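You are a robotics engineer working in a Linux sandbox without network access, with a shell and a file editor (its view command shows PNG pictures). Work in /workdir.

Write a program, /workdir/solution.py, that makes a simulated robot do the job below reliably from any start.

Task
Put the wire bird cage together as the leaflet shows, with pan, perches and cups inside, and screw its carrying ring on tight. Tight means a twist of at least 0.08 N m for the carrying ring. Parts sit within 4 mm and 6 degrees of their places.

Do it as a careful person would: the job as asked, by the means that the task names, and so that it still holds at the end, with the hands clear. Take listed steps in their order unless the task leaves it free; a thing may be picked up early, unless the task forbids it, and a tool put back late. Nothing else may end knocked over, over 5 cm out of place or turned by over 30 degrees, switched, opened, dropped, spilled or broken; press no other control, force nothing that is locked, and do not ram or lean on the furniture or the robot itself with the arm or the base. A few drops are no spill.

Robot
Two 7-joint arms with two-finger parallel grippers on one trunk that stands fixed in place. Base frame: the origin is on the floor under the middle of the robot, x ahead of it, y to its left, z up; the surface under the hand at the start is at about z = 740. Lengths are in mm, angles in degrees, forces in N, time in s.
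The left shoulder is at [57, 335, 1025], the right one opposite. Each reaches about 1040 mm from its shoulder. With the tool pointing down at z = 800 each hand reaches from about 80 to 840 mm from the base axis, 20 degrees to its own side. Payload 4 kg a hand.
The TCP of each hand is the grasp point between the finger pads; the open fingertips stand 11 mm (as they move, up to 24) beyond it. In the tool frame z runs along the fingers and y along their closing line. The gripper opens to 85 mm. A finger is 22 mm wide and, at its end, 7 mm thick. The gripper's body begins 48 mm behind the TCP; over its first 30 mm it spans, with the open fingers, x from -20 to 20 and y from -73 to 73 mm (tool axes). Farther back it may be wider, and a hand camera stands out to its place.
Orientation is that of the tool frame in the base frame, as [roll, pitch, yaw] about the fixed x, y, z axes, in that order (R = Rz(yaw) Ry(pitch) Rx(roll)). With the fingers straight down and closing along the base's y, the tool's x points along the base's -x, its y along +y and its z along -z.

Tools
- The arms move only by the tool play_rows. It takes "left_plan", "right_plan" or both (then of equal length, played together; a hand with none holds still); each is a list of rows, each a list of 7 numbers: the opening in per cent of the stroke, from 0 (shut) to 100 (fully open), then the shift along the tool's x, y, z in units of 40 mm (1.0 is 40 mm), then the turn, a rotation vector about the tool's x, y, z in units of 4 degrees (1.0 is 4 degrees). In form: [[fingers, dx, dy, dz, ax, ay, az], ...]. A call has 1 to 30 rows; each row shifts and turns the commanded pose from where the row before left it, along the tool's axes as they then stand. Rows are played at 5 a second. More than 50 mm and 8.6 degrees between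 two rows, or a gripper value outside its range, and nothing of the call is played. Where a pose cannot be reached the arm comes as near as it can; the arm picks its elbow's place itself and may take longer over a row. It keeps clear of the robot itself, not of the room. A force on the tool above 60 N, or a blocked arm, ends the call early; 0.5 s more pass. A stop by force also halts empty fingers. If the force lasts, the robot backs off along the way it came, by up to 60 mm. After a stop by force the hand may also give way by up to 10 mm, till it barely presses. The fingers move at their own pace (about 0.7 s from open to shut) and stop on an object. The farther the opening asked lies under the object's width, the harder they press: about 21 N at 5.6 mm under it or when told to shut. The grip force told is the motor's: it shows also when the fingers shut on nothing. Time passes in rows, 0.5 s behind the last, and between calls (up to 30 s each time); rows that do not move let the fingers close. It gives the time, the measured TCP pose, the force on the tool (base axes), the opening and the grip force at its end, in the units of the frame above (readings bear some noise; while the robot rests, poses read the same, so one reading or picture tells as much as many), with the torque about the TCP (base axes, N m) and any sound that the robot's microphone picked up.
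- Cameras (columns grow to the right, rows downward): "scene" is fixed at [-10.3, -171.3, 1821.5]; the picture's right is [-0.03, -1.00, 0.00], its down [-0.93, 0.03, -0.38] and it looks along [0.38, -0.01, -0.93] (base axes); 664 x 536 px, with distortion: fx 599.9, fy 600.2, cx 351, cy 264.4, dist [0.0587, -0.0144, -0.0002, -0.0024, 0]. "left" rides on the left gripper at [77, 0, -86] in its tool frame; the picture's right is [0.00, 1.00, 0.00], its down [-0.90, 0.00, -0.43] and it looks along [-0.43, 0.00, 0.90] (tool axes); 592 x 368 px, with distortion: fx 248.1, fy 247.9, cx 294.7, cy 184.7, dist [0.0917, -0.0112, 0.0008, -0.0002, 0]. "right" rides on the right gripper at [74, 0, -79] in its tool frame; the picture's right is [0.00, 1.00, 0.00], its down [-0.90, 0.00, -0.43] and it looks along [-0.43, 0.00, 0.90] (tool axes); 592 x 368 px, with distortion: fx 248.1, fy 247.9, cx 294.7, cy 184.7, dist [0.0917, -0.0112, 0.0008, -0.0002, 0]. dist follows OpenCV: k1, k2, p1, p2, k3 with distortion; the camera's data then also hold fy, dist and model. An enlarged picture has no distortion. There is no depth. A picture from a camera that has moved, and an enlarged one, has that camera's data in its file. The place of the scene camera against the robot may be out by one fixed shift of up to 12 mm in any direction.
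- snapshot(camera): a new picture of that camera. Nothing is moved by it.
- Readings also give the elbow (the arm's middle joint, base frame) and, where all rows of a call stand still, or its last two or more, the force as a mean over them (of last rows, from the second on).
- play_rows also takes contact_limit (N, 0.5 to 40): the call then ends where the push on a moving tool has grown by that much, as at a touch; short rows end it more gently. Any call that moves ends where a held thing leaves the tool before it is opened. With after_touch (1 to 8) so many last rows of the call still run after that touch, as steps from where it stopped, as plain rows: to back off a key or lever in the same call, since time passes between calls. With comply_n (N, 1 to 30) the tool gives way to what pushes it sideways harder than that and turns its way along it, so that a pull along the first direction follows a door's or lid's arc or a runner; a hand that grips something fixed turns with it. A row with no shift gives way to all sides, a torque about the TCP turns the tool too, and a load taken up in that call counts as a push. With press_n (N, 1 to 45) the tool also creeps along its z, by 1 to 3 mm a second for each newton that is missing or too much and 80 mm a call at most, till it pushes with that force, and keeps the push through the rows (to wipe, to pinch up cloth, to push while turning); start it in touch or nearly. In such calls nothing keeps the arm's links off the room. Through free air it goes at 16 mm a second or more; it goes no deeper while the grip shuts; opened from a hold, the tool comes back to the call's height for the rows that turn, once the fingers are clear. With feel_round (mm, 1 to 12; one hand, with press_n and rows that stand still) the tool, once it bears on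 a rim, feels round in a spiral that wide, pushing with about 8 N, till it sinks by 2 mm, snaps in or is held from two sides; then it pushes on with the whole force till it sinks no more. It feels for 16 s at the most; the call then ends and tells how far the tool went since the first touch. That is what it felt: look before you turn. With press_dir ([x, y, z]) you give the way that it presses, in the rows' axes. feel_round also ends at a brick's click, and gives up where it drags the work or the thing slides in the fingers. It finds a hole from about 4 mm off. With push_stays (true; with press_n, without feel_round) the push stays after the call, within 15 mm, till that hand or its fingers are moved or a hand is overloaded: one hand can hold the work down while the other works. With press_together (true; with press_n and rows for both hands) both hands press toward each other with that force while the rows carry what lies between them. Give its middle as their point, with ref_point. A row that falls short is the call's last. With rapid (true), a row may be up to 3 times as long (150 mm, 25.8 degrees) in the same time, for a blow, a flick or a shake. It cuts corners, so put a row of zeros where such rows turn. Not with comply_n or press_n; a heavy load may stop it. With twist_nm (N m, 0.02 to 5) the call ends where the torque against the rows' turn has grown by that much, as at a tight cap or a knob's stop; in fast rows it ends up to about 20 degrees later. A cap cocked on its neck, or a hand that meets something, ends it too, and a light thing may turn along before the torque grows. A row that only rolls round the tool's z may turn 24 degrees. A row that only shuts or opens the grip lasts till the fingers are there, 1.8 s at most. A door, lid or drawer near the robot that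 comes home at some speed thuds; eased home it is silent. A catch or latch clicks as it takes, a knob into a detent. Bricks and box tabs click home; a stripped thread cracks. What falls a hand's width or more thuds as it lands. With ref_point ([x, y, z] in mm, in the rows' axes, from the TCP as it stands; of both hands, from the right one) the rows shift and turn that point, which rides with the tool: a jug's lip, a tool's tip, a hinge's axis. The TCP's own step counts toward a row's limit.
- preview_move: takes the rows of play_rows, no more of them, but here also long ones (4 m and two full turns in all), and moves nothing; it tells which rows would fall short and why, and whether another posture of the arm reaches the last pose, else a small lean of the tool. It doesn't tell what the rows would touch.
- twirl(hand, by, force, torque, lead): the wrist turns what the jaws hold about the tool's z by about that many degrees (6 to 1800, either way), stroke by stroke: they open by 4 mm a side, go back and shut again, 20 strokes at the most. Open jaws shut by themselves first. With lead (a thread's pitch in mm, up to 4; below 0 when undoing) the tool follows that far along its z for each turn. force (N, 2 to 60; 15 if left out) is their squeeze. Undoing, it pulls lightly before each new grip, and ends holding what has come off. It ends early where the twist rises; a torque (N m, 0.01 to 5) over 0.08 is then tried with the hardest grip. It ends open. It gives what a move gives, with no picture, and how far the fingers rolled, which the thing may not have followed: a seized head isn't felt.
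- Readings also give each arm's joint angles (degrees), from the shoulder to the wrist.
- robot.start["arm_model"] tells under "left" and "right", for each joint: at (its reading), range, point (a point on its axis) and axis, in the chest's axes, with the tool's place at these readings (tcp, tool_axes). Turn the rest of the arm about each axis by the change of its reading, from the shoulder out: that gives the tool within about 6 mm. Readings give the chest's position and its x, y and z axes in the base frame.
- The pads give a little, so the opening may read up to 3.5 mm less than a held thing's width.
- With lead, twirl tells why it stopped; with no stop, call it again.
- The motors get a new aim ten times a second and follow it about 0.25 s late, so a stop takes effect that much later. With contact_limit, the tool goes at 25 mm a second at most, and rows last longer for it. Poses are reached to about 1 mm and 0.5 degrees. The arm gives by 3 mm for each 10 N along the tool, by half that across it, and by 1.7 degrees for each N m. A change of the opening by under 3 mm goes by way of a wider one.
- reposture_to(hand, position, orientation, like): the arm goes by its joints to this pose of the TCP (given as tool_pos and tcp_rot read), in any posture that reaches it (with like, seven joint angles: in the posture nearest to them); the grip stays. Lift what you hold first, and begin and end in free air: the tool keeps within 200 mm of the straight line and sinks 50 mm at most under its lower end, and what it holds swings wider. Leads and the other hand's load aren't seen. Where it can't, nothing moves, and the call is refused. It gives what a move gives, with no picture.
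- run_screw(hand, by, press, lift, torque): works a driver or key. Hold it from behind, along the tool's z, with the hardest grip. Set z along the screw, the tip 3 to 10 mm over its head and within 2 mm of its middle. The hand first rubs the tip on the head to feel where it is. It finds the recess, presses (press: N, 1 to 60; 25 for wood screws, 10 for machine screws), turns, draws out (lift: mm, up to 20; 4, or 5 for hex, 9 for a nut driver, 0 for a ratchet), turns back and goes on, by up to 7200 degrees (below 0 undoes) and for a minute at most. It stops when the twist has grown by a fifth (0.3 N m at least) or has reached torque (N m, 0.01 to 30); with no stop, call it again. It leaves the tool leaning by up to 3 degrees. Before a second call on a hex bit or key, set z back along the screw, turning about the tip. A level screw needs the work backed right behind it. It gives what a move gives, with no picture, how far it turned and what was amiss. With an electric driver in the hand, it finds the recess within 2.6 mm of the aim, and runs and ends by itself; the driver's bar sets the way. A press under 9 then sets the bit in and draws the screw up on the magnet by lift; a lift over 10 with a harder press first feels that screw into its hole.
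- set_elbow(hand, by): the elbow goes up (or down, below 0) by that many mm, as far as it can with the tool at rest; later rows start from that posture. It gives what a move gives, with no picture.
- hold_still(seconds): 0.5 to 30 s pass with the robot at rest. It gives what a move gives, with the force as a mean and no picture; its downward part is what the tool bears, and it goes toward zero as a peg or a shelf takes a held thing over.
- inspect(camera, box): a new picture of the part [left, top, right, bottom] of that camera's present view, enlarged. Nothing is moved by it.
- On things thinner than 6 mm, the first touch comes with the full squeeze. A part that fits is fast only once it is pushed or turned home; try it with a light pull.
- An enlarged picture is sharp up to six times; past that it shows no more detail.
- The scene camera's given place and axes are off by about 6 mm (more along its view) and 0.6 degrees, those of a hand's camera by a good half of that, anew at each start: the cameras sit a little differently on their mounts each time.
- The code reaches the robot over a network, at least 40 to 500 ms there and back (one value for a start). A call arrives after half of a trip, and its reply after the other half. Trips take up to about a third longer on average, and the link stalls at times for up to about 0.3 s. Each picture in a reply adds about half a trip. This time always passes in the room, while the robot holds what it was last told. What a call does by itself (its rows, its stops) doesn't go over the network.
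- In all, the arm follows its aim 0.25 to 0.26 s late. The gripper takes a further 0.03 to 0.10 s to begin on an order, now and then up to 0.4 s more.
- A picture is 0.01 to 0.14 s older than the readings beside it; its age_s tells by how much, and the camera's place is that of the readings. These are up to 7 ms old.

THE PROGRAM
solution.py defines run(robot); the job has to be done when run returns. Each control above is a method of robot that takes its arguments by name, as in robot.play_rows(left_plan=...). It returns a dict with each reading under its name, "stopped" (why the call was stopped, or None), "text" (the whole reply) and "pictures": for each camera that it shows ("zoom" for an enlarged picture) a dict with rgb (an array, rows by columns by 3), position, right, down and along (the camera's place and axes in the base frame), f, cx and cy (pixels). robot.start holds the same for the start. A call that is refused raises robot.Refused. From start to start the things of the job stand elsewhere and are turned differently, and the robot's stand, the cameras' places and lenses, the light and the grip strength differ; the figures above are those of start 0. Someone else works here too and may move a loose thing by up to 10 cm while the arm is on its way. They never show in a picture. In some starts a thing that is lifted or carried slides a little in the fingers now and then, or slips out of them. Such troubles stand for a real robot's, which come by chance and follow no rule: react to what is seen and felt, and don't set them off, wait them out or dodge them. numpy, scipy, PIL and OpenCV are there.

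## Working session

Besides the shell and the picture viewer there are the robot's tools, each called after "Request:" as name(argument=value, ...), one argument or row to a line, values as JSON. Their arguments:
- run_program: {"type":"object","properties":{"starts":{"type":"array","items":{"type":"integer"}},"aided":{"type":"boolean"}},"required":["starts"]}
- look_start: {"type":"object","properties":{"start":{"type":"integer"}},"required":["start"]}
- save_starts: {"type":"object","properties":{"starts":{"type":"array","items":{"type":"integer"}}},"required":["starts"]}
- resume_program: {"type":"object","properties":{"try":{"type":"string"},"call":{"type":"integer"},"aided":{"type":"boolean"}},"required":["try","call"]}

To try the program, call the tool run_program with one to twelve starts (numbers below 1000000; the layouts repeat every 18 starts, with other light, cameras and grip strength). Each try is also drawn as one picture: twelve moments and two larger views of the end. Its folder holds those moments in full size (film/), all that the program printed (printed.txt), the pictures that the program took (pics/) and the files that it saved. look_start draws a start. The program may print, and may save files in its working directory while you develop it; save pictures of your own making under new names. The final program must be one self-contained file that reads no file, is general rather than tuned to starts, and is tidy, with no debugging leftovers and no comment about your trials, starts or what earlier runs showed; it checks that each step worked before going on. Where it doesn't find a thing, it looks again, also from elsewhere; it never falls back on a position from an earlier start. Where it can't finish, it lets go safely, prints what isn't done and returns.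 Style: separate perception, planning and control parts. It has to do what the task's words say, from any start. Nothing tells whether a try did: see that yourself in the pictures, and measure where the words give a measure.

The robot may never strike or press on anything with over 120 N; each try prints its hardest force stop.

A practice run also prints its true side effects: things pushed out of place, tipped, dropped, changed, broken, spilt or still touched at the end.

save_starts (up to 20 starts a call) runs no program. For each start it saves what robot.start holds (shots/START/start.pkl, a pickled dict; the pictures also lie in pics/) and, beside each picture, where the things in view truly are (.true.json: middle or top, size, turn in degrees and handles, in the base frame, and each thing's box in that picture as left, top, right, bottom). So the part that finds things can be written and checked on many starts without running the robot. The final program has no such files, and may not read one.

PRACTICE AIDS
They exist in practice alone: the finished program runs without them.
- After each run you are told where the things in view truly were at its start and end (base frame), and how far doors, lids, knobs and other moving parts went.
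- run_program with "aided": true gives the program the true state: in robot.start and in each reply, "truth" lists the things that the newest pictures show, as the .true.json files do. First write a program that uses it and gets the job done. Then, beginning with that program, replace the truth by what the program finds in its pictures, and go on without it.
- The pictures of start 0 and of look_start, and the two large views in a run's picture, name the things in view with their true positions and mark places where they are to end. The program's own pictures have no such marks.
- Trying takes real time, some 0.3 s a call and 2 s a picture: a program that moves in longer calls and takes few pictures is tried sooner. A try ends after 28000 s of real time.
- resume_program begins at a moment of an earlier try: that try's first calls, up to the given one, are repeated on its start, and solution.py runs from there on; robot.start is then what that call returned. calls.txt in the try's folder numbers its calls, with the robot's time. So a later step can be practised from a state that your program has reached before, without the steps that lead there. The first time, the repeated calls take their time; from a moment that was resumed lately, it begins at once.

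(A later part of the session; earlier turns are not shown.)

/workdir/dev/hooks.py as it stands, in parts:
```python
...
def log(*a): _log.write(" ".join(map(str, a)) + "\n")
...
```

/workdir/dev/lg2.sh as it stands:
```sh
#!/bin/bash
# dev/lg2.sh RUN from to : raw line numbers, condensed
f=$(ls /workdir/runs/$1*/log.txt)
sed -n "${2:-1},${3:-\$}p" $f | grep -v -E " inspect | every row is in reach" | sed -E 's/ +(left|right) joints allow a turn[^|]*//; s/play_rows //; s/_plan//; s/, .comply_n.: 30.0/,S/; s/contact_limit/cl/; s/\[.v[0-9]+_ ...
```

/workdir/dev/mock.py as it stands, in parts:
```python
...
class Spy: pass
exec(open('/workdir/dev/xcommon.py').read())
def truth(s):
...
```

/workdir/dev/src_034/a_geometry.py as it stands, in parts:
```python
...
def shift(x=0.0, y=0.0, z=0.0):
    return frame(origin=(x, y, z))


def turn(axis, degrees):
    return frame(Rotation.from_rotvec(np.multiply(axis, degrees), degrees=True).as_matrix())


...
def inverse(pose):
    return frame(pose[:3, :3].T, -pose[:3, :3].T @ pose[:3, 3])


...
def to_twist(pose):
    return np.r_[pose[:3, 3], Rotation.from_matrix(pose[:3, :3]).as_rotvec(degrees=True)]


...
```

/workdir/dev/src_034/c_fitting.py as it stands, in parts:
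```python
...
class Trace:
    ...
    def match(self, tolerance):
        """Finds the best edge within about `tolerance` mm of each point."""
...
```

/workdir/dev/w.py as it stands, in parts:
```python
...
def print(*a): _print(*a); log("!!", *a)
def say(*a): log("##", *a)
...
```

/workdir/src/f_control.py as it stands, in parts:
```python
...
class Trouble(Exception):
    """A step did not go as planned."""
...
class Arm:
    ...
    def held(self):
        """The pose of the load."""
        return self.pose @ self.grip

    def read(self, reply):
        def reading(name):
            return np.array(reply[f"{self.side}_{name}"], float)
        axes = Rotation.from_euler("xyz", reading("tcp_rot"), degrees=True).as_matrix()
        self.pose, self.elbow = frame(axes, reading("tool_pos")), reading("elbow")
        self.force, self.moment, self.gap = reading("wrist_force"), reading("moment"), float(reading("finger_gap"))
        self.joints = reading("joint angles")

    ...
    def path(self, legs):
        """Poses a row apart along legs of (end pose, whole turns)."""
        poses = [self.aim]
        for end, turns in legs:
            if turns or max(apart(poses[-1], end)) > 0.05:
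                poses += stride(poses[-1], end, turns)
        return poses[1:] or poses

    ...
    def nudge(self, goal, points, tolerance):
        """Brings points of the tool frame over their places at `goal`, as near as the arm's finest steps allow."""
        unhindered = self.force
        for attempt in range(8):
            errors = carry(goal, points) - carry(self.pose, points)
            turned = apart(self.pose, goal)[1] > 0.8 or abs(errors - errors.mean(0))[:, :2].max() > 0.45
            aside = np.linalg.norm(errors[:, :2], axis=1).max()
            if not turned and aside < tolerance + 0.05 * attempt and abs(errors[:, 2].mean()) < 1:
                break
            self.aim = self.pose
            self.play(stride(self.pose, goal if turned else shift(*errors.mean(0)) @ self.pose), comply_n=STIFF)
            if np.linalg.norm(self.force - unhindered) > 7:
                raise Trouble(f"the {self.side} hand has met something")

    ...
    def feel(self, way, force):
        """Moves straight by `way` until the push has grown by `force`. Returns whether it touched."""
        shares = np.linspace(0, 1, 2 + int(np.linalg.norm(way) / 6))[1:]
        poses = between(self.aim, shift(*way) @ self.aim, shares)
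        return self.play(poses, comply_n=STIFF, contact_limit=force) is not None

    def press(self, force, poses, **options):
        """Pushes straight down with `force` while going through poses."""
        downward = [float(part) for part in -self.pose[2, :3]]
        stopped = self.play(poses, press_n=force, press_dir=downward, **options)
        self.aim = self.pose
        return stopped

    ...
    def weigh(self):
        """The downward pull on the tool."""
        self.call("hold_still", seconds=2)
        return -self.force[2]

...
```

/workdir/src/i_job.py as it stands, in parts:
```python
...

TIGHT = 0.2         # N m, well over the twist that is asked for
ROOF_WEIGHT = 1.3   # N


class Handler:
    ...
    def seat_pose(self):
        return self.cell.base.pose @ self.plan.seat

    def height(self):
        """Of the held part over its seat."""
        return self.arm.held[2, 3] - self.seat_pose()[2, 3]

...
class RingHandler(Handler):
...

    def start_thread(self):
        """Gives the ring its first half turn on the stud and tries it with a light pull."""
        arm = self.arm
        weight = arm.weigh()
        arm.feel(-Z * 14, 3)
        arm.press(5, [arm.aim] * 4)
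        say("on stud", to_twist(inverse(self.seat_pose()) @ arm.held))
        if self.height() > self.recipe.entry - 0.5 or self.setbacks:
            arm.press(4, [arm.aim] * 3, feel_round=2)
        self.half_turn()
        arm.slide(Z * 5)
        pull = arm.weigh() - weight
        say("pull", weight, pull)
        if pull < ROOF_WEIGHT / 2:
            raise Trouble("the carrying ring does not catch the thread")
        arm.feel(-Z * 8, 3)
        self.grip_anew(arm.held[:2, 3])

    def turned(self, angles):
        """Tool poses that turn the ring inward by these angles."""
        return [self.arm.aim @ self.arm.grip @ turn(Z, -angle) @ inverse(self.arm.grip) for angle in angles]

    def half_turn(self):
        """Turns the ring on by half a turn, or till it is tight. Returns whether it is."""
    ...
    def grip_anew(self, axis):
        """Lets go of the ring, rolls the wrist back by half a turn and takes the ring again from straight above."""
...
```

Request:
run_program(
  starts=[89,101,107,110,111,113,115,121],
)

```text
start 89: the program ran to its end; ended at 586 s after 366 calls; force stops 3, the hardest at 86 N; side effects: none; picture: runs/035_start89/film.png
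truly, at the start (base frame, mm): cage base middle [568.0, -165.0, 818.0], turned -88.0 degrees; tin pan middle [427.0, -435.0, 758.0], turned -90.0 degrees; cage roof middle [600.0, -445.0, 791.0], turned -90.0 degrees; long cage wall middle [650.0, 162.0, 819.0], turned -88.0 degrees; long cage wall middle [580.0, 160.0, 819.0], turned -88.0 degrees; ringed cage wall middle [502.0, 158.0, 817.0], turned -88.0 degrees; cage door wall middle [406.0, 155.0, 819.0], turned -88.0 degrees; wooden perch middle [440.0, 49.0, 764.0], turned -88.0 degrees; blue feed cup middle [623.0, -664.0, 756.0], turned -63.0 degrees; wooden perch middle [441.0, 6.0, 764.0], turned -88.0 degrees; blue feed cup middle [404.0, -249.0, 756.0], turned 29.0 degrees; carrying ring middle [432.0, -649.0, 765.0], turned -37.0 degrees; parts board middle [518.0, 123.0, 755.0], turned -88.0 degrees; parts board middle [525.0, -470.0, 744.0], turned -90.0 degrees
truly, at the end (base frame, mm): cage base middle [532.0, -313.0, 818.0], turned -77.0 degrees; tin pan middle [423.0, -578.0, 758.0], turned -84.0 degrees; cage roof middle [598.0, -483.0, 800.0], turned 104.0 degrees; long cage wall middle [650.0, 162.0, 819.0], turned -88.0 degrees; long cage wall middle [580.0, 160.0, 819.0], turned -88.0 degrees; ringed cage wall middle [502.0, 158.0, 817.0], turned -88.0 degrees; cage door wall middle [406.0, 155.0, 819.0], turned -88.0 degrees; wooden perch middle [440.0, 49.0, 764.0], turned -88.0 degrees; blue feed cup middle [637.0, -741.0, 756.0], turned -55.0 degrees; wooden perch middle [441.0, 6.0, 764.0], turned -88.0 degrees; blue feed cup middle [371.0, -266.0, 756.0], turned 21.0 degrees; carrying ring middle [649.0, -469.0, 764.0], turned 101.0 degrees; parts board middle [524.0, -596.0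, 744.0], turned -81.0 degrees
Setback: the carrying ring does not catch the thread.
Setback: the base is not where it was.
Setback: the base is not where it was.
Setback: the right hand ended 158 mm and 37 degrees short: stopped in row 17 (right hand): the force on the tool passed its limit at 60 N (the readings are from after the stop); the commanded pose is now the measured one.
Setback: the right hand ended 109 mm and 17 degrees short: stopped in row 6 (right hand): the force on the tool passed its limit at 69 N (the readings are from after the stop); the commanded pose is now the measured one.
Setback: the right hand ended 97 mm and 9 degrees short: stopped in row 5 (right hand): the force on the tool passed its limit at 86 N (the readings are from after the stop); the commanded pose is now the measured one.
Setback: the carrying ring has slipped out of the fingers.
Setback: the carrying ring cannot be found.
Setback: the carrying ring cannot be found.
Setback: the carrying ring cannot be found.
Giving up because the carrying ring cannot be found. Not fitted: door wall, ringed wall, long wall, long wall, perch, perch, pan, cup, cup, carrying ring.

start 101: the program ran to its end; ended at 158 s after 86 calls; force stops 0; side effects: none; picture: runs/035_start101/film.png
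truly, at the start (base frame, mm): cage base middle [481.0, -165.0, 818.0], turned 32.0 degrees; tin pan middle [439.0, -465.0, 758.0], turned -84.0 degrees; cage roof middle [612.0, -457.0, 791.0], turned -84.0 degrees; long cage wall middle [660.0, 167.0, 819.0], turned -90.0 degrees; long cage wall middle [590.0, 166.0, 819.0], turned -90.0 degrees; ringed cage wall middle [512.0, 166.0, 817.0], turned -90.0 degrees; cage door wall middle [416.0, 165.0, 819.0], turned -90.0 degrees; wooden perch middle [447.0, 58.0, 764.0], turned -90.0 degrees; blue feed cup middle [659.0, -605.0, 765.0], turned -141.0 degrees; wooden perch middle [447.0, 15.0, 764.0], turned -90.0 degrees; blue feed cup middle [446.0, -642.0, 765.0], turned -160.0 degrees; carrying ring middle [384.0, -700.0, 748.0], turned -171.0 degrees; parts board middle [527.0, 131.0, 755.0], turned -90.0 degrees; parts board middle [540.0, -489.0, 744.0], turned -84.0 degrees; leaflet middle [869.0, -170.0, 873.0], turned -98.0 degrees
truly, at the end (base frame, mm): cage base middle [481.0, -165.0, 818.0], turned 32.0 degrees; tin pan middle [439.0, -465.0, 758.0], turned -84.0 degrees; cage roof middle [482.0, -165.0, 930.0], turned 32.0 degrees; long cage wall middle [660.0, 167.0, 819.0], turned -90.0 degrees; long cage wall middle [590.0, 166.0, 819.0], turned -90.0 degrees; ringed cage wall middle [512.0, 166.0, 817.0], turned -90.0 degrees; cage door wall middle [416.0, 165.0, 819.0], turned -90.0 degrees; wooden perch middle [447.0, 58.0, 764.0], turned -90.0 degrees; blue feed cup middle [659.0, -605.0, 765.0], turned -141.0 degrees; wooden perch middle [447.0, 15.0, 764.0], turned -90.0 degrees; blue feed cup middle [446.0, -642.0, 765.0], turned -160.0 degrees; carrying ring middle [384.0, -700.0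, 748.0], turned -171.0 degrees; parts board middle [527.0, 131.0, 755.0], turned -90.0 degrees; leaflet middle [869.0, -170.0, 873.0], turned -98.0 degrees; parts board middle [540.0, -489.0, 744.0], turned -84.0 degrees
CRASH  0, 0), (50, 0, 0)]),
              ~~~~~^^^^^^^^^^^^^^^^^^^^^^^^^^^^^^^^^^^^^^^^^^^^^^^^
  File "solution.py", line 46, in carry
    return np.asarray(points, float) @ pose[:3, :3].T + pose[:3, 3]
                                       ~~~~^^^^^^^^
TypeError: 'NoneType' object is not subscriptable

start 107: the program ran to its end; ended at 949 s after 490 calls; force stops 1, the hardest at 71 N; side effects: none; picture: runs/035_start107/film.png
truly, at the start (base frame, mm): cage base middle [568.0, -165.0, 818.0], turned -88.0 degrees; tin pan middle [427.0, -435.0, 758.0], turned -90.0 degrees; cage roof middle [600.0, -445.0, 791.0], turned -90.0 degrees; long cage wall middle [650.0, 162.0, 819.0], turned -88.0 degrees; long cage wall middle [580.0, 160.0, 819.0], turned -88.0 degrees; ringed cage wall middle [502.0, 158.0, 817.0], turned -88.0 degrees; cage door wall middle [406.0, 155.0, 819.0], turned -88.0 degrees; wooden perch middle [440.0, 49.0, 764.0], turned -88.0 degrees; blue feed cup middle [623.0, -664.0, 756.0], turned -63.0 degrees; wooden perch middle [441.0, 6.0, 764.0], turned -88.0 degrees; blue feed cup middle [404.0, -249.0, 756.0], turned 29.0 degrees; carrying ring middle [432.0, -649.0, 765.0], turned -37.0 degrees; parts board middle [525.0, -470.0, 744.0], turned -90.0 degrees; parts board middle [518.0, 123.0, 755.0], turned -88.0 degrees; leaflet middle [873.0, -120.0, 873.0], turned -87.0 degrees
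truly, at the end (base frame, mm): cage base middle [603.0, -176.0, 818.0], turned -68.0 degrees; tin pan middle [419.0, -424.0, 758.0], turned -97.0 degrees; cage roof middle [555.0, -183.0, 807.0], turned -134.0 degrees; long cage wall middle [650.0, 162.0, 819.0], turned -88.0 degrees; long cage wall middle [580.0, 160.0, 819.0], turned -88.0 degrees; ringed cage wall middle [502.0, 158.0, 817.0], turned -88.0 degrees; cage door wall middle [406.0, 155.0, 819.0], turned -88.0 degrees; wooden perch middle [440.0, 49.0, 764.0], turned -88.0 degrees; blue feed cup middle [623.0, -664.0, 756.0], turned -63.0 degrees; wooden perch middle [441.0, 6.0, 764.0], turned -88.0 degrees; blue feed cup middle [404.0, -249.0, 756.0], turned 29.0 degrees; carrying ring middle [595.0, -221.0, 775.0], turned -51.0 degrees; parts board middle [525.0, -472.0, 744.0], turned -90.0 degrees
Setback: the carrying ring does not catch the thread.
Setback: the base is not where it was.
Setback: the base is not where it was.
Setback: the right hand ended 195 mm and 43 degrees short: stopped in row 16 (right hand): the force on the tool passed its limit at 71 N (the readings are from after the stop); the commanded pose is now the measured one.
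Setback: the carrying ring has slipped out of the fingers.
Setback: the carrying ring cannot be found.
Setback: the carrying ring cannot be found.
Setback: the carrying ring cannot be found.
Setback: the carrying ring cannot be found.
Setback: the carrying ring cannot be found.
Giving up because the carrying ring cannot be found. Not fitted: door wall, ringed wall, long wall, long wall, perch, perch, pan, cup, cup, carrying ring.

start 110: the program ran to its end; ended at 423 s after 183 calls; force stops 0; side effects: none; picture: runs/035_start110/film.png
truly, at the start (base frame, mm): cage base middle [449.0, -83.0, 818.0], turned -91.0 degrees; tin pan middle [342.0, -364.0, 758.0], turned -85.0 degrees; cage roof middle [575.0, -454.0, 789.0], turned 76.0 degrees; long cage wall middle [577.0, 297.0, 819.0], turned -88.0 degrees; long cage wall middle [507.0, 294.0, 819.0], turned -88.0 degrees; ringed cage wall middle [290.0, 5.0, 761.0], turned 85.0 degrees; cage door wall middle [334.0, 288.0, 819.0], turned -88.0 degrees; wooden perch middle [367.0, 182.0, 764.0], turned -88.0 degrees; blue feed cup middle [292.0, -159.0, 756.0], turned 20.0 degrees; wooden perch middle [369.0, 139.0, 764.0], turned -88.0 degrees; blue feed cup middle [391.0, -616.0, 756.0], turned 124.0 degrees; carrying ring middle [306.0, -546.0, 774.0], turned 23.0 degrees; parts board middle [445.0, 257.0, 755.0], turned -88.0 degrees; leaflet middle [764.0, -27.0, 873.0], turned -90.0 degrees; parts board middle [443.0, -389.0, 744.0], turned -85.0 degrees
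truly, at the end (base frame, mm): cage base middle [449.0, -82.0, 818.0], turned -91.0 degrees; tin pan middle [342.0, -364.0, 758.0], turned -85.0 degrees; cage roof middle [449.0, -81.0, 930.0], turned 89.0 degrees; long cage wall middle [577.0, 297.0, 819.0], turned -88.0 degrees; long cage wall middle [507.0, 294.0, 819.0], turned -88.0 degrees; ringed cage wall middle [290.0, 5.0, 761.0], turned 85.0 degrees; cage door wall middle [334.0, 288.0, 819.0], turned -88.0 degrees; wooden perch middle [367.0, 182.0, 764.0], turned -88.0 degrees; blue feed cup middle [292.0, -159.0, 756.0], turned 20.0 degrees; wooden perch middle [369.0, 139.0, 764.0], turned -88.0 degrees; blue feed cup middle [391.0, -616.0, 756.0], turned 124.0 degrees; carrying ring middle [449.0, -81.0, 989.0], turned 120.0 degrees; parts board middle [443.0, -389.0, 744.0], turned -85.0 degrees

start 111: the program ran to its end; ended at 121 s after 85 calls; force stops 0; side effects: none; picture: runs/035_start111/film.png
truly, at the start (base frame, mm): cage base middle [395.0, -168.0, 818.0], turned -164.0 degrees; tin pan middle [351.0, -469.0, 758.0], turned -93.0 degrees; cage roof middle [568.0, -618.0, 789.0], turned 61.0 degrees; long cage wall middle [563.0, 176.0, 819.0], turned -89.0 degrees; long cage wall middle [493.0, 175.0, 819.0], turned -89.0 degrees; ringed cage wall middle [415.0, 174.0, 817.0], turned -89.0 degrees; cage door wall middle [319.0, 173.0, 819.0], turned -89.0 degrees; wooden perch middle [351.0, 66.0, 764.0], turned -89.0 degrees; wooden perch middle [352.0, 23.0, 764.0], turned -89.0 degrees; carrying ring middle [226.0, -453.0, 765.0], turned -89.0 degrees; parts board middle [430.0, 139.0, 755.0], turned -89.0 degrees; leaflet middle [754.0, -180.0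, 873.0], turned -95.0 degrees
truly, at the end (base frame, mm): cage base middle [395.0, -168.0, 818.0], turned -164.0 degrees; tin pan middle [351.0, -469.0, 758.0], turned -93.0 degrees; cage roof middle [395.0, -169.0, 930.0], turned -164.0 degrees; long cage wall middle [563.0, 176.0, 819.0], turned -89.0 degrees; long cage wall middle [493.0, 175.0, 819.0], turned -89.0 degrees; ringed cage wall middle [415.0, 174.0, 817.0], turned -89.0 degrees; cage door wall middle [319.0, 173.0, 819.0], turned -89.0 degrees; wooden perch middle [351.0, 66.0, 764.0], turned -89.0 degrees; blue feed cup middle [299.0, -640.0, 765.0], turned 13.0 degrees; wooden perch middle [352.0, 23.0, 764.0], turned -89.0 degrees; blue feed cup middle [380.0, -673.0, 756.0], turned 34.0 degrees; carrying ring middle [226.0, -453.0, 765.0], turned -89.0 degrees; parts board middle [430.0, 139.0, 755.0], turned -89.0 degrees; leaflet middle [754.0, -180.0, 873.0], turned -95.0 degrees; parts board middle [447.0, -509.0, 744.0], turned -93.0 degrees
CRASH  0, 0), (50, 0, 0)]),
              ~~~~~^^^^^^^^^^^^^^^^^^^^^^^^^^^^^^^^^^^^^^^^^^^^^^^^
  File "solution.py", line 46, in carry
    return np.asarray(points, float) @ pose[:3, :3].T + pose[:3, 3]
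                                       ~~~~^^^^^^^^
TypeError: 'NoneType' object is not subscriptable

start 113: the program ran to its end; ended at 169 s after 111 calls; force stops 0; side effects: none; picture: runs/035_start113/film.png
truly, at the start (base frame, mm): cage base middle [579.0, -27.0, 818.0], turned 179.0 degrees; tin pan middle [419.0, -378.0, 758.0], turned -86.0 degrees; cage roof middle [592.0, -376.0, 791.0], turned -86.0 degrees; long cage wall middle [652.0, 283.0, 819.0], turned -87.0 degrees; long cage wall middle [582.0, 280.0, 819.0], turned -87.0 degrees; ringed cage wall middle [504.0, 276.0, 817.0], turned -87.0 degrees; cage door wall middle [408.0, 271.0, 819.0], turned -87.0 degrees; wooden perch middle [444.0, 165.0, 764.0], turned -87.0 degrees; blue feed cup middle [518.0, -616.0, 756.0], turned -161.0 degrees; wooden perch middle [446.0, 122.0, 764.0], turned -87.0 degrees; blue feed cup middle [699.0, -592.0, 756.0], turned 70.0 degrees; carrying ring middle [545.0, -548.0, 774.0], turned -105.0 degrees; parts board middle [520.0, 241.0, 755.0], turned -87.0 degrees
truly, at the end (base frame, mm): cage base middle [579.0, -27.0, 818.0], turned 179.0 degrees; tin pan middle [419.0, -378.0, 758.0], turned -86.0 degrees; cage roof middle [579.0, -27.0, 930.0], turned -1.0 degrees; long cage wall middle [652.0, 283.0, 819.0], turned -87.0 degrees; long cage wall middle [582.0, 280.0, 819.0], turned -87.0 degrees; ringed cage wall middle [504.0, 276.0, 817.0], turned -87.0 degrees; cage door wall middle [408.0, 271.0, 819.0], turned -87.0 degrees; wooden perch middle [444.0, 165.0, 764.0], turned -87.0 degrees; blue feed cup middle [518.0, -616.0, 756.0], turned -161.0 degrees; wooden perch middle [446.0, 122.0, 764.0], turned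 -87.0 degrees; blue feed cup middle [699.0, -592.0, 756.0], turned 70.0 degrees; carrying ring middle [475.0, -241.0, 748.0], turned -53.0 degrees; parts board middle [519.0, -406.0, 744.0], turned -86.0 degrees; parts board middle [520.0, 241.0, 755.0], turned -87.0 degrees; leaflet middle [823.0, -43.0, 873.0], turned -87.0 degrees
Setback: the carrying ring has slipped out of the fingers.
CRASH  0, 0), (50, 0, 0)]),
              ~~~~~^^^^^^^^^^^^^^^^^^^^^^^^^^^^^^^^^^^^^^^^^^^^^^^^
  File "solution.py", line 46, in carry
    return np.asarray(points, float) @ pose[:3, :3].T + pose[:3, 3]
                                       ~~~~^^^^^^^^
TypeError: 'NoneType' object is not subscriptable

start 115: the program ran to its end; ended at 186 s after 106 calls; force stops 0; side effects: cage ring is still touched; picture: runs/035_start115/film.png
truly, at the start (base frame, mm): cage base middle [380.0, -169.0, 818.0], turned -163.0 degrees; tin pan middle [351.0, -429.0, 758.0], turned -90.0 degrees; cage roof middle [524.0, -440.0, 791.0], turned -90.0 degrees; long cage wall middle [576.0, 152.0, 819.0], turned -95.0 degrees; long cage wall middle [506.0, 158.0, 819.0], turned -95.0 degrees; ringed cage wall middle [428.0, 165.0, 817.0], turned -95.0 degrees; cage door wall middle [333.0, 173.0, 819.0], turned -95.0 degrees; wooden perch middle [354.0, 64.0, 764.0], turned -95.0 degrees; blue feed cup middle [380.0, -574.0, 765.0], turned -91.0 degrees; wooden perch middle [350.0, 21.0, 764.0], turned -95.0 degrees; blue feed cup middle [442.0, -687.0, 756.0], turned 127.0 degrees; carrying ring middle [435.0, -647.0, 756.0], turned 28.0 degrees; parts board middle [440.0, 129.0, 755.0], turned -95.0 degrees; leaflet middle [769.0, -205.0, 873.0], turned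 -89.0 degrees; parts board middle [449.0, -464.0, 744.0], turned -90.0 degrees
truly, at the end (base frame, mm): cage base middle [380.0, -169.0, 818.0], turned -163.0 degrees; tin pan middle [351.0, -429.0, 758.0], turned -90.0 degrees; cage roof middle [380.0, -169.0, 930.0], turned 17.0 degrees; long cage wall middle [576.0, 152.0, 819.0], turned -95.0 degrees; long cage wall middle [506.0, 158.0, 819.0], turned -95.0 degrees; ringed cage wall middle [428.0, 165.0, 817.0], turned -95.0 degrees; cage door wall middle [333.0, 173.0, 819.0], turned -95.0 degrees; wooden perch middle [354.0, 64.0, 764.0], turned -95.0 degrees; blue feed cup middle [380.0, -574.0, 765.0], turned -91.0 degrees; wooden perch middle [350.0, 21.0, 764.0], turned -95.0 degrees; blue feed cup middle [442.0, -687.0, 756.0], turned 125.0 degrees; carrying ring middle [481.0, 0.0, 1006.0], turned 175.0 degrees; parts board middle [440.0, 129.0, 755.0], turned -95.0 degrees; leaflet middle [769.0, -205.0, 873.0], turned -89.0 degrees
CRASH  0, 0), (50, 0, 0)]),
              ~~~~~^^^^^^^^^^^^^^^^^^^^^^^^^^^^^^^^^^^^^^^^^^^^^^^^
  File "solution.py", line 46, in carry
    return np.asarray(points, float) @ pose[:3, :3].T + pose[:3, 3]
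                                       ~~~~^^^^^^^^
TypeError: 'NoneType' object is not subscriptable

start 121: the program ran to its end; ended at 355 s after 187 calls; force stops 0; side effects: none; picture: runs/035_start121/film.png
truly, at the start (base frame, mm): cage base middle [376.0, -190.0, 818.0], turned -179.0 degrees; tin pan middle [294.0, -395.0, 758.0], turned 86.0 degrees; cage roof middle [488.0, -447.0, 791.0], turned -94.0 degrees; long cage wall middle [577.0, 149.0, 819.0], turned -92.0 degrees; long cage wall middle [507.0, 151.0, 819.0], turned -92.0 degrees; ringed cage wall middle [429.0, 153.0, 817.0], turned -92.0 degrees; cage door wall middle [334.0, 156.0, 819.0], turned -92.0 degrees; wooden perch middle [361.0, 48.0, 764.0], turned -92.0 degrees; blue feed cup middle [416.0, -637.0, 757.0], turned 153.0 degrees; wooden perch middle [360.0, 5.0, 764.0], turned -92.0 degrees; blue feed cup middle [655.0, -675.0, 756.0], turned -173.0 degrees; carrying ring middle [292.0, -521.0, 774.0], turned 76.0 degrees; parts board middle [443.0, 118.0, 755.0], turned -92.0 degrees; leaflet middle [759.0, -192.0, 873.0], turned -91.0 degrees; parts board middle [411.0, -467.0, 744.0], turned -94.0 degrees
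truly, at the end (base frame, mm): cage base middle [376.0, -189.0, 818.0], turned -179.0 degrees; tin pan middle [294.0, -395.0, 758.0], turned 86.0 degrees; cage roof middle [375.0, -189.0, 930.0], turned 0.0 degrees; long cage wall middle [577.0, 149.0, 819.0], turned -92.0 degrees; long cage wall middle [507.0, 151.0, 819.0], turned -92.0 degrees; ringed cage wall middle [429.0, 153.0, 817.0], turned -92.0 degrees; cage door wall middle [334.0, 156.0, 819.0], turned -92.0 degrees; wooden perch middle [361.0, 48.0, 764.0], turned -92.0 degrees; blue feed cup middle [416.0, -637.0, 757.0], turned 153.0 degrees; wooden perch middle [360.0, 5.0, 764.0], turned -92.0 degrees; blue feed cup middle [655.0, -675.0, 756.0], turned -173.0 degrees; carrying ring middle [375.0, -189.0, 989.0], turned 120.0 degrees; parts board middle [411.0, -467.0, 744.0], turned -94.0 degrees
```

```bash
cd /workdir; for s in 89 107 110 121; do echo "=== $s"; n=$(grep -n "## plan carrying" runs/035_start$s/log.txt | head -1 | cut -d: -f1); W=230 dev/lg2.sh 035_start$s $n $((n+42)) | grep -v preview; done
```

```text
=== 89
## plan carrying ring right grip 0 cost 0.06 from [ 432.73 -649.05  742.06] yaw 143.49 lean 0.06 to [  0.   0. 224.] yaw 105.00 lean 0.00
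>> pick cpu 49
91 144.2 {right: 18}  r [433.4, -650.3, 841.2] [179.5, 0.1, -36.6] F[0.0, -0.6, -0.3] gap 36.4
  fit 57 RING q=0.93 n=252 [ 431.95 -649.25  741.92] yaw 143.76 lean 0.67 moved [ 0.51  0.62 -0.15  0.59  0.2   0.27] c92r
93 145.8 {right: 4,S}  r [432.0, -648.8, 811.2] [179.5, 0.1, -36.1] F[0.0, -0.5, 0.0] gap 36.4
94 147.5 {right: 5,S, cl: 4}  r [432.2, -647.4, 782.3] [179.5, 0.1, -36.1] F[0.1, -0.3, -0.9] gap 36.4
95 148.7 {right: 1}  r [432.2, -648.3, 782.5] [179.7, -0.3, -36.1] F[0.1, -1.2, 0.0] gap 3.9
96 150.3 {right: 5,S}  r [432.0, -648.4, 827.7] [179.7, -0.3, -36.1] F[0.5, -0.1, -0.5] gap 3.9
>> set_in cpu 50
98 156.2 {right: 24}  r [569.4, -164.6, 1031.1] [-179.3, 0.2, 107.1] F[0.0, 0.1, -0.9] gap 3.9
100 158.3 {left: 5}  l [403.0, -92.8, 1088.0] [179.6, 42.7, 156.0] F[0.6, 0.1, -0.8] gap 85.2
  fit 58 BASE q=0.74 n=600 [ 568.   -163.68  740.88] yaw 92.34 lean 0.07 moved [ 0.36  0.2  -0.32 -0.05  0.07  0.09] c101l
104 166.2 {left: 30}  l [521.1, 16.0, 1094.2] [149.3, -21.7, -12.5] F[1.1, -0.3, 0.3] gap 85.2
105 169.8 {left: 15}  l [587.5, 42.7, 1098.2] [179.4, 42.6, 83.8] F[-1.2, 0.2, -0.6] gap 85.2
  fit 59 RING q=0.92 n=341 [ 568.95 -163.72  989.63] yaw -73.30 lean 0.44 moved [-0.76 -0.34 -0.67 -0.03  0.08 -0.26] c102l
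  fit 60 ROOF q=0.84 n=1186 [ 569.57 -163.75  889.08] yaw 92.39 lean 0.11 moved [-0.28 -1.69  0.2   0.06  0.05  0.05] c102l
108 174.2 {left: 15}  l [477.0, 501.0, 1139.5] [179.9, 0.1, 0.3] F[-0.6, 0.6, 0.5] gap 85.2
109 175.2 {right: 2,S}  r [569.6, -164.4, 1021.4] [-179.3, 0.2, 107.1] F[-0.2, 0.4, 0.1] gap 3.9
110 177.8 hold_still {seconds: 2}   
111 179.0 {right: 3,S, cl: 3}  r [569.6, -164.5, 1012.8] [-179.4, 0.1, 107.1] F[-0.7, -0.8, -0.3] gap 3.9 STOP r3 touch
112 180.4 {right: 4, press_n: 5}  r [569.4, -164.1, 1012.4] [-179.7, 0.2, 107.1] F[-1.4, -1.2, 4.2] gap 3.9
## on stud [-0.34 -0.18  6.05  0.04 -0.07 -0.69]
113 185.8 {right: 23, press_n: 5, twist_nm: 0.15}  r [568.9, -162.9, 1011.9] [179.9, 0.1, -72.7] F[0.0, -1.1, 4.4] gap 3.9
## stroke 5.56 [ 0.  -1.1  4.4] [ 0.2  -0.03  0.02] 3.9
114 186.9 {right: 2,S}  r [569.1, -162.5, 1013.1] [179.6, -0.3, -72.6] F[0.7, 0.4, -1.9] gap 3.9
115 189.5 hold_still {seconds: 2}   
## pull 1.0 0.19999999999999996
!! Setback: the carrying ring does not catch the thread.
>> recover cpu 52
116 191.1 {right: 5,S}  r [568.9, -162.8, 1054.2] [179.6, -0.3, -72.7] F[-0.7, 0.2, -2.1] gap 3.9
>> set_in cpu 52
118 197.0 {right: 26}  r [569.3, -164.3, 1034.8] [180.0, 0.0, 107.5] F[-0.2, 0.7, -1.2] gap 3.9
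=== 107
## plan carrying ring right grip 0 cost 0.06 from [ 432.6  -648.68  742.88] yaw 143.74 lean 0.29 to [  0.   0. 224.] yaw 105.00 lean 0.00
>> pick cpu 50
91 177.3 {right: 18}  r [431.3, -648.7, 842.2] [179.9, 0.5, -36.5] F[-0.2, -0.1, -0.2] gap 35.7
  fit 58 RING q=0.93 n=253 [ 431.96 -649.03  742.17] yaw 144.13 lean 0.41 moved [ 0.3   0.66 -0.71  0.33  0.08  0.39] c92r
93 179.7 {right: 4,S}  r [433.0, -648.2, 811.1] [179.5, 0.2, -36.0] F[0.7, 0.6, 0.0] gap 35.7
94 181.6 {right: 5,S, cl: 4}  r [431.9, -649.2, 783.3] [179.5, 0.2, -36.0] F[-0.5, -0.2, -0.7] gap 35.7
95 184.1 {right: 1}  r [432.1, -649.2, 783.7] [179.5, 0.2, -36.0] F[-0.1, -0.1, 3.5] gap 3.7
96 186.0 {right: 5,S}  r [431.4, -649.7, 827.8] [179.5, 0.1, -36.0] F[0.1, -0.4, -1.0] gap 3.7
>> set_in cpu 50
98 192.5 {right: 24}  r [565.0, -164.3, 1033.2] [179.8, 0.0, 107.2] F[0.0, 0.2, -1.1] gap 3.7
100 195.1 {left: 5}  l [398.3, -93.1, 1089.0] [-179.8, 42.8, 155.9] F[-0.6, 0.3, 0.4] gap 85.0
  fit 59 BASE q=0.84 n=600 [ 567.13 -163.5   741.71] yaw 92.38 lean 0.05 moved [ 0.02  0.34  0.35  0.1  -0.05 -0.04] c101l
104 204.4 {left: 30}  l [519.0, 18.9, 1096.8] [148.8, -21.7, -13.0] F[-0.5, -0.1, -0.2] gap 85.0
105 208.3 {left: 15}  l [586.3, 47.0, 1101.6] [-179.8, 42.8, 84.2] F[0.7, -0.5, 0.3] gap 85.0
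  fit 60 RING q=0.89 n=350 [ 565.02 -163.87  991.51] yaw -72.52 lean 0.46 moved [-0.    0.59 -0.86 -0.52  0.02  0.15] c102l
  fit 61 ROOF q=0.85 n=1155 [ 568.21 -164.12  889.01] yaw 92.52 lean 0.12 moved [-0.55 -1.1  -0.69  0.14  0.03  0.14] c102l
108 213.7 {left: 15}  l [480.1, 499.4, 1141.9] [-179.8, 0.0, 0.0] F[0.4, -0.4, 1.2] gap 85.0
109 215.0 {right: 2,S}  r [568.3, -164.4, 1022.5] [179.8, 0.0, 107.2] F[-0.1, 0.5, -0.9] gap 3.7
110 217.8 hold_still {seconds: 2}   
111 219.4 {right: 3,S, cl: 3}  r [568.6, -164.4, 1013.7] [179.8, 0.1, 107.2] F[0.2, 0.1, 0.3] gap 3.7 STOP r3 touch
112 221.1 {right: 4, press_n: 5}  r [568.6, -164.4, 1013.7] [179.8, 0.1, 107.2] F[-0.6, -1.1, 5.3] gap 3.7
## on stud [ 0.47  0.44  6.3  -0.35 -0.13 -0.04]
113 226.8 {right: 23, press_n: 5, twist_nm: 0.15}  r [569.7, -163.6, 1013.3] [179.5, 0.1, -72.7] F[-1.6, -1.0, 5.3] gap 3.7
## stroke 5.9 [-1.6 -1.   5.3] [ 0.28 -0.18  0.  ] 3.7
114 227.9 {right: 1,S}  r [569.5, -164.1, 1014.6] [178.9, -0.1, -72.7] F[-0.4, 0.1, -0.3] gap 3.7
115 230.8 hold_still {seconds: 2}   
## pull 0.5 0.5
!! Setback: the carrying ring does not catch the thread.
>> recover cpu 53
116 232.8 {right: 5,S}  r [569.6, -163.6, 1055.8] [178.9, -0.2, -72.7] F[0.2, -0.8, -1.9] gap 3.7
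>> set_in cpu 53
118 239.2 {right: 25}  r [568.3, -165.2, 1034.7] [179.7, -0.1, 107.1] F[-0.3, 0.3, -1.3] gap 3.7
=== 110
## plan carrying ring right grip 0 cost 0.42 from [ 306.47 -544.98  751.07] yaw 22.56 lean 0.20 to [  0.   0. 224.] yaw -165.00 lean 0.00
>> pick cpu 71
94 183.0 {right: 17}  r [304.3, -545.3, 851.0] [-179.9, -0.1, 22.5] F[-0.9, -0.7, -0.2] gap 35.9
  fit 60 RING q=0.91 n=255 [ 306.07 -545.25  750.97] yaw -157.36 lean 0.21 moved [ 0.47  0.1  -0.1  -0.01  0.05  0.07] c95r
96 185.2 {right: 4,S}  r [307.0, -545.4, 820.2] [-179.8, 0.0, 22.5] F[-0.4, 0.1, -0.1] gap 35.9
97 187.1 {right: 5,S, cl: 4}  r [305.9, -546.1, 791.4] [-179.8, 0.0, 22.4] F[0.5, 0.3, -0.2] gap 35.9
98 188.6 {right: 1}  r [305.9, -546.1, 791.6] [-179.8, 0.0, 22.4] F[0.1, -0.3, 0.5] gap 4.3
99 190.4 {right: 5,S}  r [305.3, -546.1, 837.0] [-179.8, -0.1, 22.4] F[0.4, -0.1, -0.7] gap 4.3
>> set_in cpu 72
101 195.5 {right: 18}  r [447.9, -81.3, 1032.8] [-179.9, 0.1, 118.6] F[-0.2, 0.4, 0.1] gap 4.3
103 198.3 {left: 7}  l [513.0, 122.0, 1095.7] [-180.0, 42.6, 72.2] F[0.2, 0.4, -0.9] gap 85.0
  fit 61 BASE q=0.74 n=600 [449.86 -81.87 742.44] yaw 89.15 lean 0.07 moved [ 0.24 -1.08  1.29 -0.03 -0.1   0.11] c104l
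107 208.6 {left: 30}  l [363.8, 63.0, 1228.3] [-158.4, 12.1, -135.8] F[-0.6, 0.2, -0.2] gap 85.0
108 212.2 {left: 14}  l [290.8, -81.6, 1123.0] [-179.9, 29.5, -179.9] F[0.2, -0.7, -0.1] gap 85.0
  fit 62 RING q=0.95 n=335 [447.35 -80.63 991.77] yaw -61.77 lean 0.91 moved [-0.62  0.58 -0.7   0.25  0.98 -0.6 ] c105l
  fit 63 ROOF q=0.82 n=1200 [449.11 -82.37 889.2 ] yaw 88.92 lean 0.16 moved [-0.37  0.6  -1.24  0.12  0.19 -0.23] c105l
111 221.0 {left: 30}  l [473.5, 485.3, 1139.9] [179.9, -0.9, -5.6] F[-0.1, -0.2, -0.7] gap 85.0
112 222.2 {left: 2}  l [478.3, 500.7, 1140.4] [179.7, 0.0, 0.1] F[0.2, -1.1, -0.1] gap 85.0
113 223.4 {right: 2,S}  r [449.6, -81.8, 1021.0] [-179.7, 0.9, 119.6] F[-0.7, 1.5, -1.3] gap 4.3
114 226.2 hold_still {seconds: 2}   
115 227.6 {right: 3,S, cl: 3}  r [450.3, -83.0, 1013.0] [-179.8, 0.8, 119.6] F[1.0, 0.0, -0.2] gap 4.3 STOP r3 touch
116 229.2 {right: 4, press_n: 5}  r [450.2, -82.8, 1012.7] [-179.9, 0.7, 119.6] F[-1.3, -1.7, 5.3] gap 4.3
## on stud [0.44 0.48 6.16 0.26 0.39 0.31]
117 234.9 {right: 23, press_n: 5, twist_nm: 0.15}  r [449.7, -81.9, 1012.4] [-179.8, 0.8, -60.5] F[-0.3, -2.4, 3.3] gap 4.3
## stroke 5.86 [-0.3 -2.4  3.3] [-0.25  0.02  0.01] 4.3
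118 235.9 {right: 1,S}  r [449.2, -81.9, 1013.0] [-179.9, 0.9, -60.5] F[0.1, -1.4, -1.7] gap 4.3
119 238.7 hold_still {seconds: 2}   
## pull 0.5 2.4
120 239.9 {right: 2,S, cl: 3}  r [449.1, -81.3, 1012.3] [-179.8, 0.8, -60.4] F[-0.7, -0.8, 0.2] gap 4.3 STOP r2 touch
121 241.8 {right: 1}  r [449.1, -81.2, 1012.4] [-179.9, 0.8, -60.4] F[0.3, -0.9, -0.4] gap 50.1
122 247.1 {right: 23}  r [449.5, -82.6, 1012.3] [-179.7, 1.3, 119.4] F[0.0, 0.0, -0.9] gap 50.1
123 248.1 {right: 1,S}  r [449.8, -82.2, 1011.4] [179.9, 0.0, 119.5] F[-0.3, -0.4, -0.8] gap 50.1
124 249.9 {right: 1}  r [449.8, -82.0, 1011.7] [179.9, 0.0, 119.5] F[0.1, -0.2, -0.4] gap 3.9
125 255.6 {right: 23, press_n: 5, twist_nm: 0.15}  r [449.7, -81.1, 1011.2] [-180.0, -0.1, -60.8] F[-1.9, -3.7, 4.7] gap 3.9
=== 121
## plan carrying ring right grip 0 cost 0.90 from [ 292.24 -520.78  750.24] yaw 76.06 lean 0.09 to [  0.   0. 224.] yaw 135.00 lean 0.00
>> pick cpu 54
101 154.2 {right: 15}  r [292.0, -520.8, 848.6] [-179.7, -0.2, 76.1] F[1.0, -0.7, 0.2] gap 36.0
  fit 56 RING q=0.92 n=254 [ 292.17 -521.7   748.94] yaw -104.00 lean 0.15 moved [ 0.92  0.15 -1.3   0.    0.09 -0.06] c102r
103 155.8 {right: 4,S}  r [292.2, -521.9, 818.3] [179.8, 0.0, 76.1] F[0.0, -0.4, 0.5] gap 36.0
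104 157.5 {right: 5,S, cl: 4}  r [292.7, -522.1, 789.7] [179.8, 0.0, 76.1] F[-0.4, 0.6, -0.2] gap 36.0
105 158.7 {right: 1}  r [292.7, -522.0, 790.0] [179.8, 0.0, 76.1] F[0.3, 0.6, 0.1] gap 4.3
106 160.3 {right: 5,S}  r [292.6, -522.8, 835.2] [179.8, 0.0, 76.1] F[-0.1, -0.6, -1.7] gap 4.3
>> set_in cpu 55
108 164.3 {right: 15}  r [376.2, -189.8, 1033.8] [179.7, 0.1, 120.5] F[-0.2, -0.6, -0.1] gap 4.3
110 166.4 {left: 6}  l [439.3, 9.2, 1092.3] [-179.9, 42.0, 72.4] F[0.3, 0.5, -0.3] gap 85.3
  fit 57 BASE q=0.84 n=600 [ 377.04 -188.17  741.15] yaw -179.30 lean 0.19 moved [-1.36 -0.8   0.73 -0.09  0.16  0.11] c111l
114 169.1 {left: 7}  l [319.4, -16.7, 1081.6] [-179.8, 42.4, 108.1] F[1.1, 0.0, 0.0] gap 85.3
  fit 58 RING q=0.96 n=337 [ 376.07 -187.99  993.88] yaw -59.23 lean 0.96 moved [-1.47  1.35  0.84  0.64  0.57  0.36] c112l
  fit 59 ROOF q=0.85 n=1075 [ 375.31 -189.01  888.53] yaw -179.04 lean 0.28 moved [ 1.3   0.59 -0.61  0.02  0.1   0.27] c112l
117 173.9 {left: 17}  l [479.7, 500.0, 1142.1] [179.9, 0.0, 0.1] F[0.2, 0.0, 0.6] gap 85.3
118 174.8 {right: 2,S}  r [374.8, -190.5, 1019.7] [-179.6, 0.6, 121.0] F[0.1, -0.2, -0.4] gap 4.3
119 177.4 hold_still {seconds: 2}   
120 178.6 {right: 3,S, cl: 3}  r [375.2, -190.0, 1011.3] [-179.7, 0.6, 121.0] F[-0.3, -0.5, 0.2] gap 4.3 STOP r3 touch
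121 179.9 {right: 4, press_n: 5}  r [375.3, -190.3, 1011.1] [-179.8, 0.5, 121.0] F[-1.1, -1.8, 4.8] gap 4.3
## on stud [-0.06  0.2   6.33  0.06  0.27  0.3 ]
122 185.3 {right: 23, press_n: 5, twist_nm: 0.15}  r [374.0, -188.6, 1010.5] [-179.6, 0.5, -59.1] F[1.8, -2.9, 5.9] gap 4.3
## stroke 5.73 [ 1.8 -2.9  5.9] [-0.19  0.17  0.01] 4.3
123 186.1 {right: 1,S}  r [373.8, -188.0, 1013.5] [-179.4, 0.4, -58.9] F[0.1, -2.5, -2.2] gap 4.3
124 188.7 hold_still {seconds: 2}   
## pull 0.4 2.4
125 189.7 {right: 2,S, cl: 3}  r [374.7, -187.7, 1010.5] [-179.7, 0.5, -58.8] F[-0.9, 0.8, 0.1] gap 4.3 STOP r2 touch
126 190.9 {right: 1}  r [374.9, -187.6, 1010.6] [-179.8, 0.6, -58.9] F[0.3, 0.1, 0.6] gap 49.6
127 196.0 {right: 23}  r [376.0, -190.2, 1010.8] [-179.6, 0.6, 121.5] F[0.1, -0.1, -0.1] gap 49.6
128 196.8 {right: 1,S}  r [375.4, -188.7, 1011.0] [-179.5, 0.6, 121.4] F[0.7, -0.4, -0.7] gap 49.6
129 198.2 {right: 1}  r [375.3, -188.6, 1010.8] [-179.7, 0.6, 121.5] F[0.2, -0.2, -1.0] gap 4.3
130 203.6 {right: 23, press_n: 5, twist_nm: 0.15}  r [374.7, -189.7, 1010.2] [-179.8, 0.5, -58.9] F[1.7, 0.4, 4.1] gap 4.3
## stroke 5.13 [1.7 0.4 4.1] [0.05 0.05 0.02] 4.3
131 205.1 {right: 1}  r [374.6, -189.9, 1010.3] [-179.9, 0.5, -58.9] F[0.3, 0.3, 0.7] gap 50.1
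```

```bash
cd /workdir; python3 - <<'PYEOF'
import sys; sys.path.insert(0,'/workdir/dev'); from p import sub
s=open('src/i_job.py').read()
a=s.index('    def start_thread(self):'); b=s.index('    def turned(self, angles):')
new='''    def start_thread(self):
        """Sets the ring on the stud and gives it a first half turn. If it has not sunk, it is tried with a light pull."""
        arm, sunk = self.arm, self.recipe.entry - 1.3
        arm.feel(-Z * 14, 3)
        arm.press(5, [arm.aim] * 4)
        say("on stud", to_twist(inverse(self.seat_pose()) @ arm.held))
        if self.height() > sunk:
            arm.press(4, [arm.aim] * 3, feel_round=2)
        self.half_turn()
        if self.height() > sunk:
            arm.nudge(shift(z=4) @ arm.pose, [(0, 0, 0)], 2)
            if arm.weigh() < RING_WEIGHT + ROOF_WEIGHT / 2:
                raise Trouble("the carrying ring does not catch the thread")
            arm.feel(-Z * 8, 3)
        self.grip_anew(arm.held[:2, 3])

'''
open('src/i_job.py','w').write(s[:a]+new+s[b:])
sub('i_job','TIGHT = 0.2         # N m, well over the twist that is asked for\nROOF_WEIGHT = 1.3   # N\n','TIGHT = 0.2                             # N m, well over the twist that is asked for\nRING_WEIGHT, ROOF_WEIGHT = 0.45, 1.3    # N\n')
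sub('f_control','seconds=2','seconds=4')
sub('f_control','unhindered = self.force\n','unhindered = np.linalg.norm(self.force)\n')
sub('f_control','if np.linalg.norm(self.force - unhindered) > 7:','if np.linalg.norm(self.force) > unhindered + 6:')
PYEOF
grep -n "pan.last\|one(PAN)" src/*.py; grep -h "## stroke" runs/035_start{110,121}/log.txt; grep -h "## check carr" runs/035_start{110,121}/log.txt
```

```text
src/h_choosing.py:97:        cell, pan = self.cell, self.cell.one(PAN)
src/h_choosing.py:101:            spots = [*carry(pan.last, [(-50, 0, 0), (0, 0, 0), (50, 0, 0)]),
## stroke 5.86 [-0.3 -2.4  3.3] [-0.25  0.02  0.01] 4.3
## stroke 5.26 [-1.9 -3.7  4.7] [-0.07  0.05 -0.02] 3.9
## stroke 4.66 [-0.6 -0.7  5.4] [-0.04  0.1   0.  ] 4.0
## stroke 4.06 [-0.7 -2.7  4.6] [-0.03  0.07 -0.01] 4.1
## stroke 3.46 [-1.1 -1.3  4.4] [-0.07  0.08  0.  ] 4.0
## stroke 2.96 [-1.4 -1.   6.1] [-0.08  0.11  0.  ] 4.1
## stroke 2.36 [-0.7  0.5  5. ] [-0.05  0.12  0.02] 4.0
## stroke 1.76 [-0.7 -1.7  5.4] [-0.02  0.11  0.  ] 3.9
## stroke 1.56 [-0.4 -0.6  5.1] [-0.05  0.08  0.03] 4.0
## stroke 1.07 [ 0.8 -1.7  5. ] [-0.03  0.16  0.03] 4.3
## stroke 0.47 [-0.6 -0.2  1.6] [-0.03  0.07  0.01] 4.2
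## stroke -0.03 [-2.5 -1.5  3.7] [0.01 0.01 0.32] 4.1
## stroke 5.73 [ 1.8 -2.9  5.9] [-0.19  0.17  0.01] 4.3
## stroke 5.13 [1.7 0.4 4.1] [0.05 0.05 0.02] 4.3
## stroke 4.63 [ 0.  -1.7  5.1] [-0.01  0.09  0.  ] 4.0
## stroke 4.13 [-2.1 -0.1  7.2] [0.   0.07 0.02] 4.1
## stroke 3.53 [-2.1 -2.   5.9] [0.02 0.11 0.02] 3.9
## stroke 2.93 [ 1.1 -1.4  3.9] [-0.02  0.07 -0.03] 4.0
## stroke 2.23 [-1.3 -0.5  4.7] [-0.03  0.07  0.  ] 4.2
## stroke 1.83 [-0.5 -0.6  4.2] [-0.04  0.09  0.02] 4.1
## stroke 1.43 [ 1.2 -0.6  5.1] [-0.04  0.11  0.02] 4.0
## stroke 0.73 [ 0.3 -0.2  4.6] [0.   0.06 0.02] 4.1
## stroke 0.43 [-0.9 -2.9  4.1] [0.01 0.06 0.01] 3.9
## stroke -0.07 [-1.1 -0.7  6.7] [-0.02  0.12  0.39] 4.5
## check carrying ring 0.96 [ 0.09 -0.84  0.65 -0.66 -0.25  0.45]
## check carrying ring 0.92 [-0.69  0.41  0.89 -0.55  1.56  0.31]
```

```bash
cd /workdir; cat > dev/slidestat.py <<'PYEOF'
import sys,glob,re,numpy as np
for r in sys.argv[1:]:
  for f in sorted(glob.glob(f'/workdir/runs/{r}_*/log.txt')):
    part=None; ph=None; out=[]; seen=False
    for l in open(f):
        m=re.match(r'## plan (.*?) (left|right) grip',l)
        if m: part=m.group(1)
        if l.startswith('>> '): ph=l.split()[1]; seen=False
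        m=re.match(r'  fit \d+ (\w+) q=([\d.]+).*moved \[([^]]*)\]',l)
        if m and ph in('set_in','screw_on','put_down','hand_over') and m.group(1) not in('BASE',) and not seen and not(part=='carrying ring' and m.group(1)=='ROOF'):
            v=np.array(m.group(3).split(),float); seen=True
            if np.linalg.norm(v[3:5])>4 or np.linalg.norm(v[:3])>6: out.append(f'{part}:{ph} q{m.group(2)} {v.round(0).astype(int)}')
        if l.startswith('!! Setback') and ('slip' in l or 'slid' in l or 'base is not' in l): out.append(l[12:].strip())
    if out: print(f.split('/')[3],' | '.join(out)[:420])
PYEOF
python3 dev/slidestat.py 023 024 026 027 028 029 030 031 033 034 035; ls -d runs/0{23,24,26,27,28,29,30,31,33,34}_* | wc -l
```

```text
026_start54 cup:put_down q0.79 [-3  1  0  0  5  0]
026_start56 the base is not where it was.
026_start59 door wall:set_in q0.78 [-5  0 -3  0  2  0]
026_start61 the base is not where it was.
026_start62 door wall:set_in q0.84 [ 0  0 -7  0  0  0] | the roof has slipped out of the fingers.
026_start65 long wall:set_in q0.98 [-2  1 -6  0  1  0] | long wall:hand_over q0.91 [ 0 -7  0 -2  0  0] | long wall:set_in q0.90 [12 -1 -2  0 -5  0] | door wall:set_in q0.85 [-4 -2 -6  0  2  0] | cup:set_in q0.89 [ 0  0 -6  0  1  0] | the carrying ring has slipped out of the fingers. | carrying ring:put_down q0.87 [-1  0  1  1  4 -1]
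028_start72 perch:set_in q0.97 [ 1 -4  0  4  0  0]
028_start77 long wall:set_in q0.77 [-5  1 -8  0  3  0] | door wall:set_in q0.78 [-11  -1  -2   0   4   0]
028_start78 the carrying ring has slipped out of the fingers. | the carrying ring has slipped out of the fingers.
028_start79 long wall:set_in q0.98 [10  0 -2  0 -4  0] | the base is not where it was.
033_start82 long wall:set_in q0.98 [ 4  1 -5  0 -1  0]
033_start83 pan:set_in q0.97 [ 1  1 -8  3  0  0] | perch:set_in q0.87 [-1  2 -1  5  1  0]
033_start84 long wall:set_in q0.97 [ 8 -2 -3  0 -3  0]
033_start85 cup:put_down q0.89 [-3  0 -1  0  5  0]
033_start87 perch:set_in q0.91 [ 0  1  0  4 -1  0]
033_start89 the base is not where it was. | pan:set_in q0.89 [-2 -4 -5  2 -1  0] | the base is not where it was. | the base is not where it was. | the base is not where it was. | the base is not where it was. | the base is not where it was. | the base is not where it was. | the base is not where it was.
033_start91 the pan has slipped out of the fingers. | long wall:set_in q0.82 [-5  0 -5  0  3  0] | long wall:set_in q0.93 [10 -1 -2  1 -4  0]
034_start100 long wall:set_in q0.97 [ 3  1 -5  0 -2  0] | long wall:set_in q0.81 [-7  2 -5  0  2  0]
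034_start101 door wall:set_in q0.92 [-6 -2 -4  0  3  0] | cup:set_in q0.93 [-1 -1 -6  0  0  0] | the base is not where it was. | the base is not where it was.
034_start105 the base is not where it was. | the long wall has slipped out of the fingers.
034_start107 perch:set_in q0.89 [ 0 -3  0 -5  1  0] | the base is not where it was.
034_start108 long wall:set_in q0.91 [-9  0 -2 -1  3 -1] | ringed wall:set_in q0.89 [ 2  0 -7  0 -1  0]
034_start89 pan:set_in q0.95 [-5  2 -4  2  0 -1] | perch:set_in q0.96 [-1 -2  0 -5  0  0]
034_start98 perch:set_in q0.82 [ 0 -6 -1  7  0  0]
035_start107 the base is not where it was. | the base is not where it was. | the carrying ring has slipped out of the fingers.
035_start113 the carrying ring has slipped out of the fingers.
035_start89 the base is not where it was. | the base is not where it was. | the carrying ring has slipped out of the fingers.
62
```

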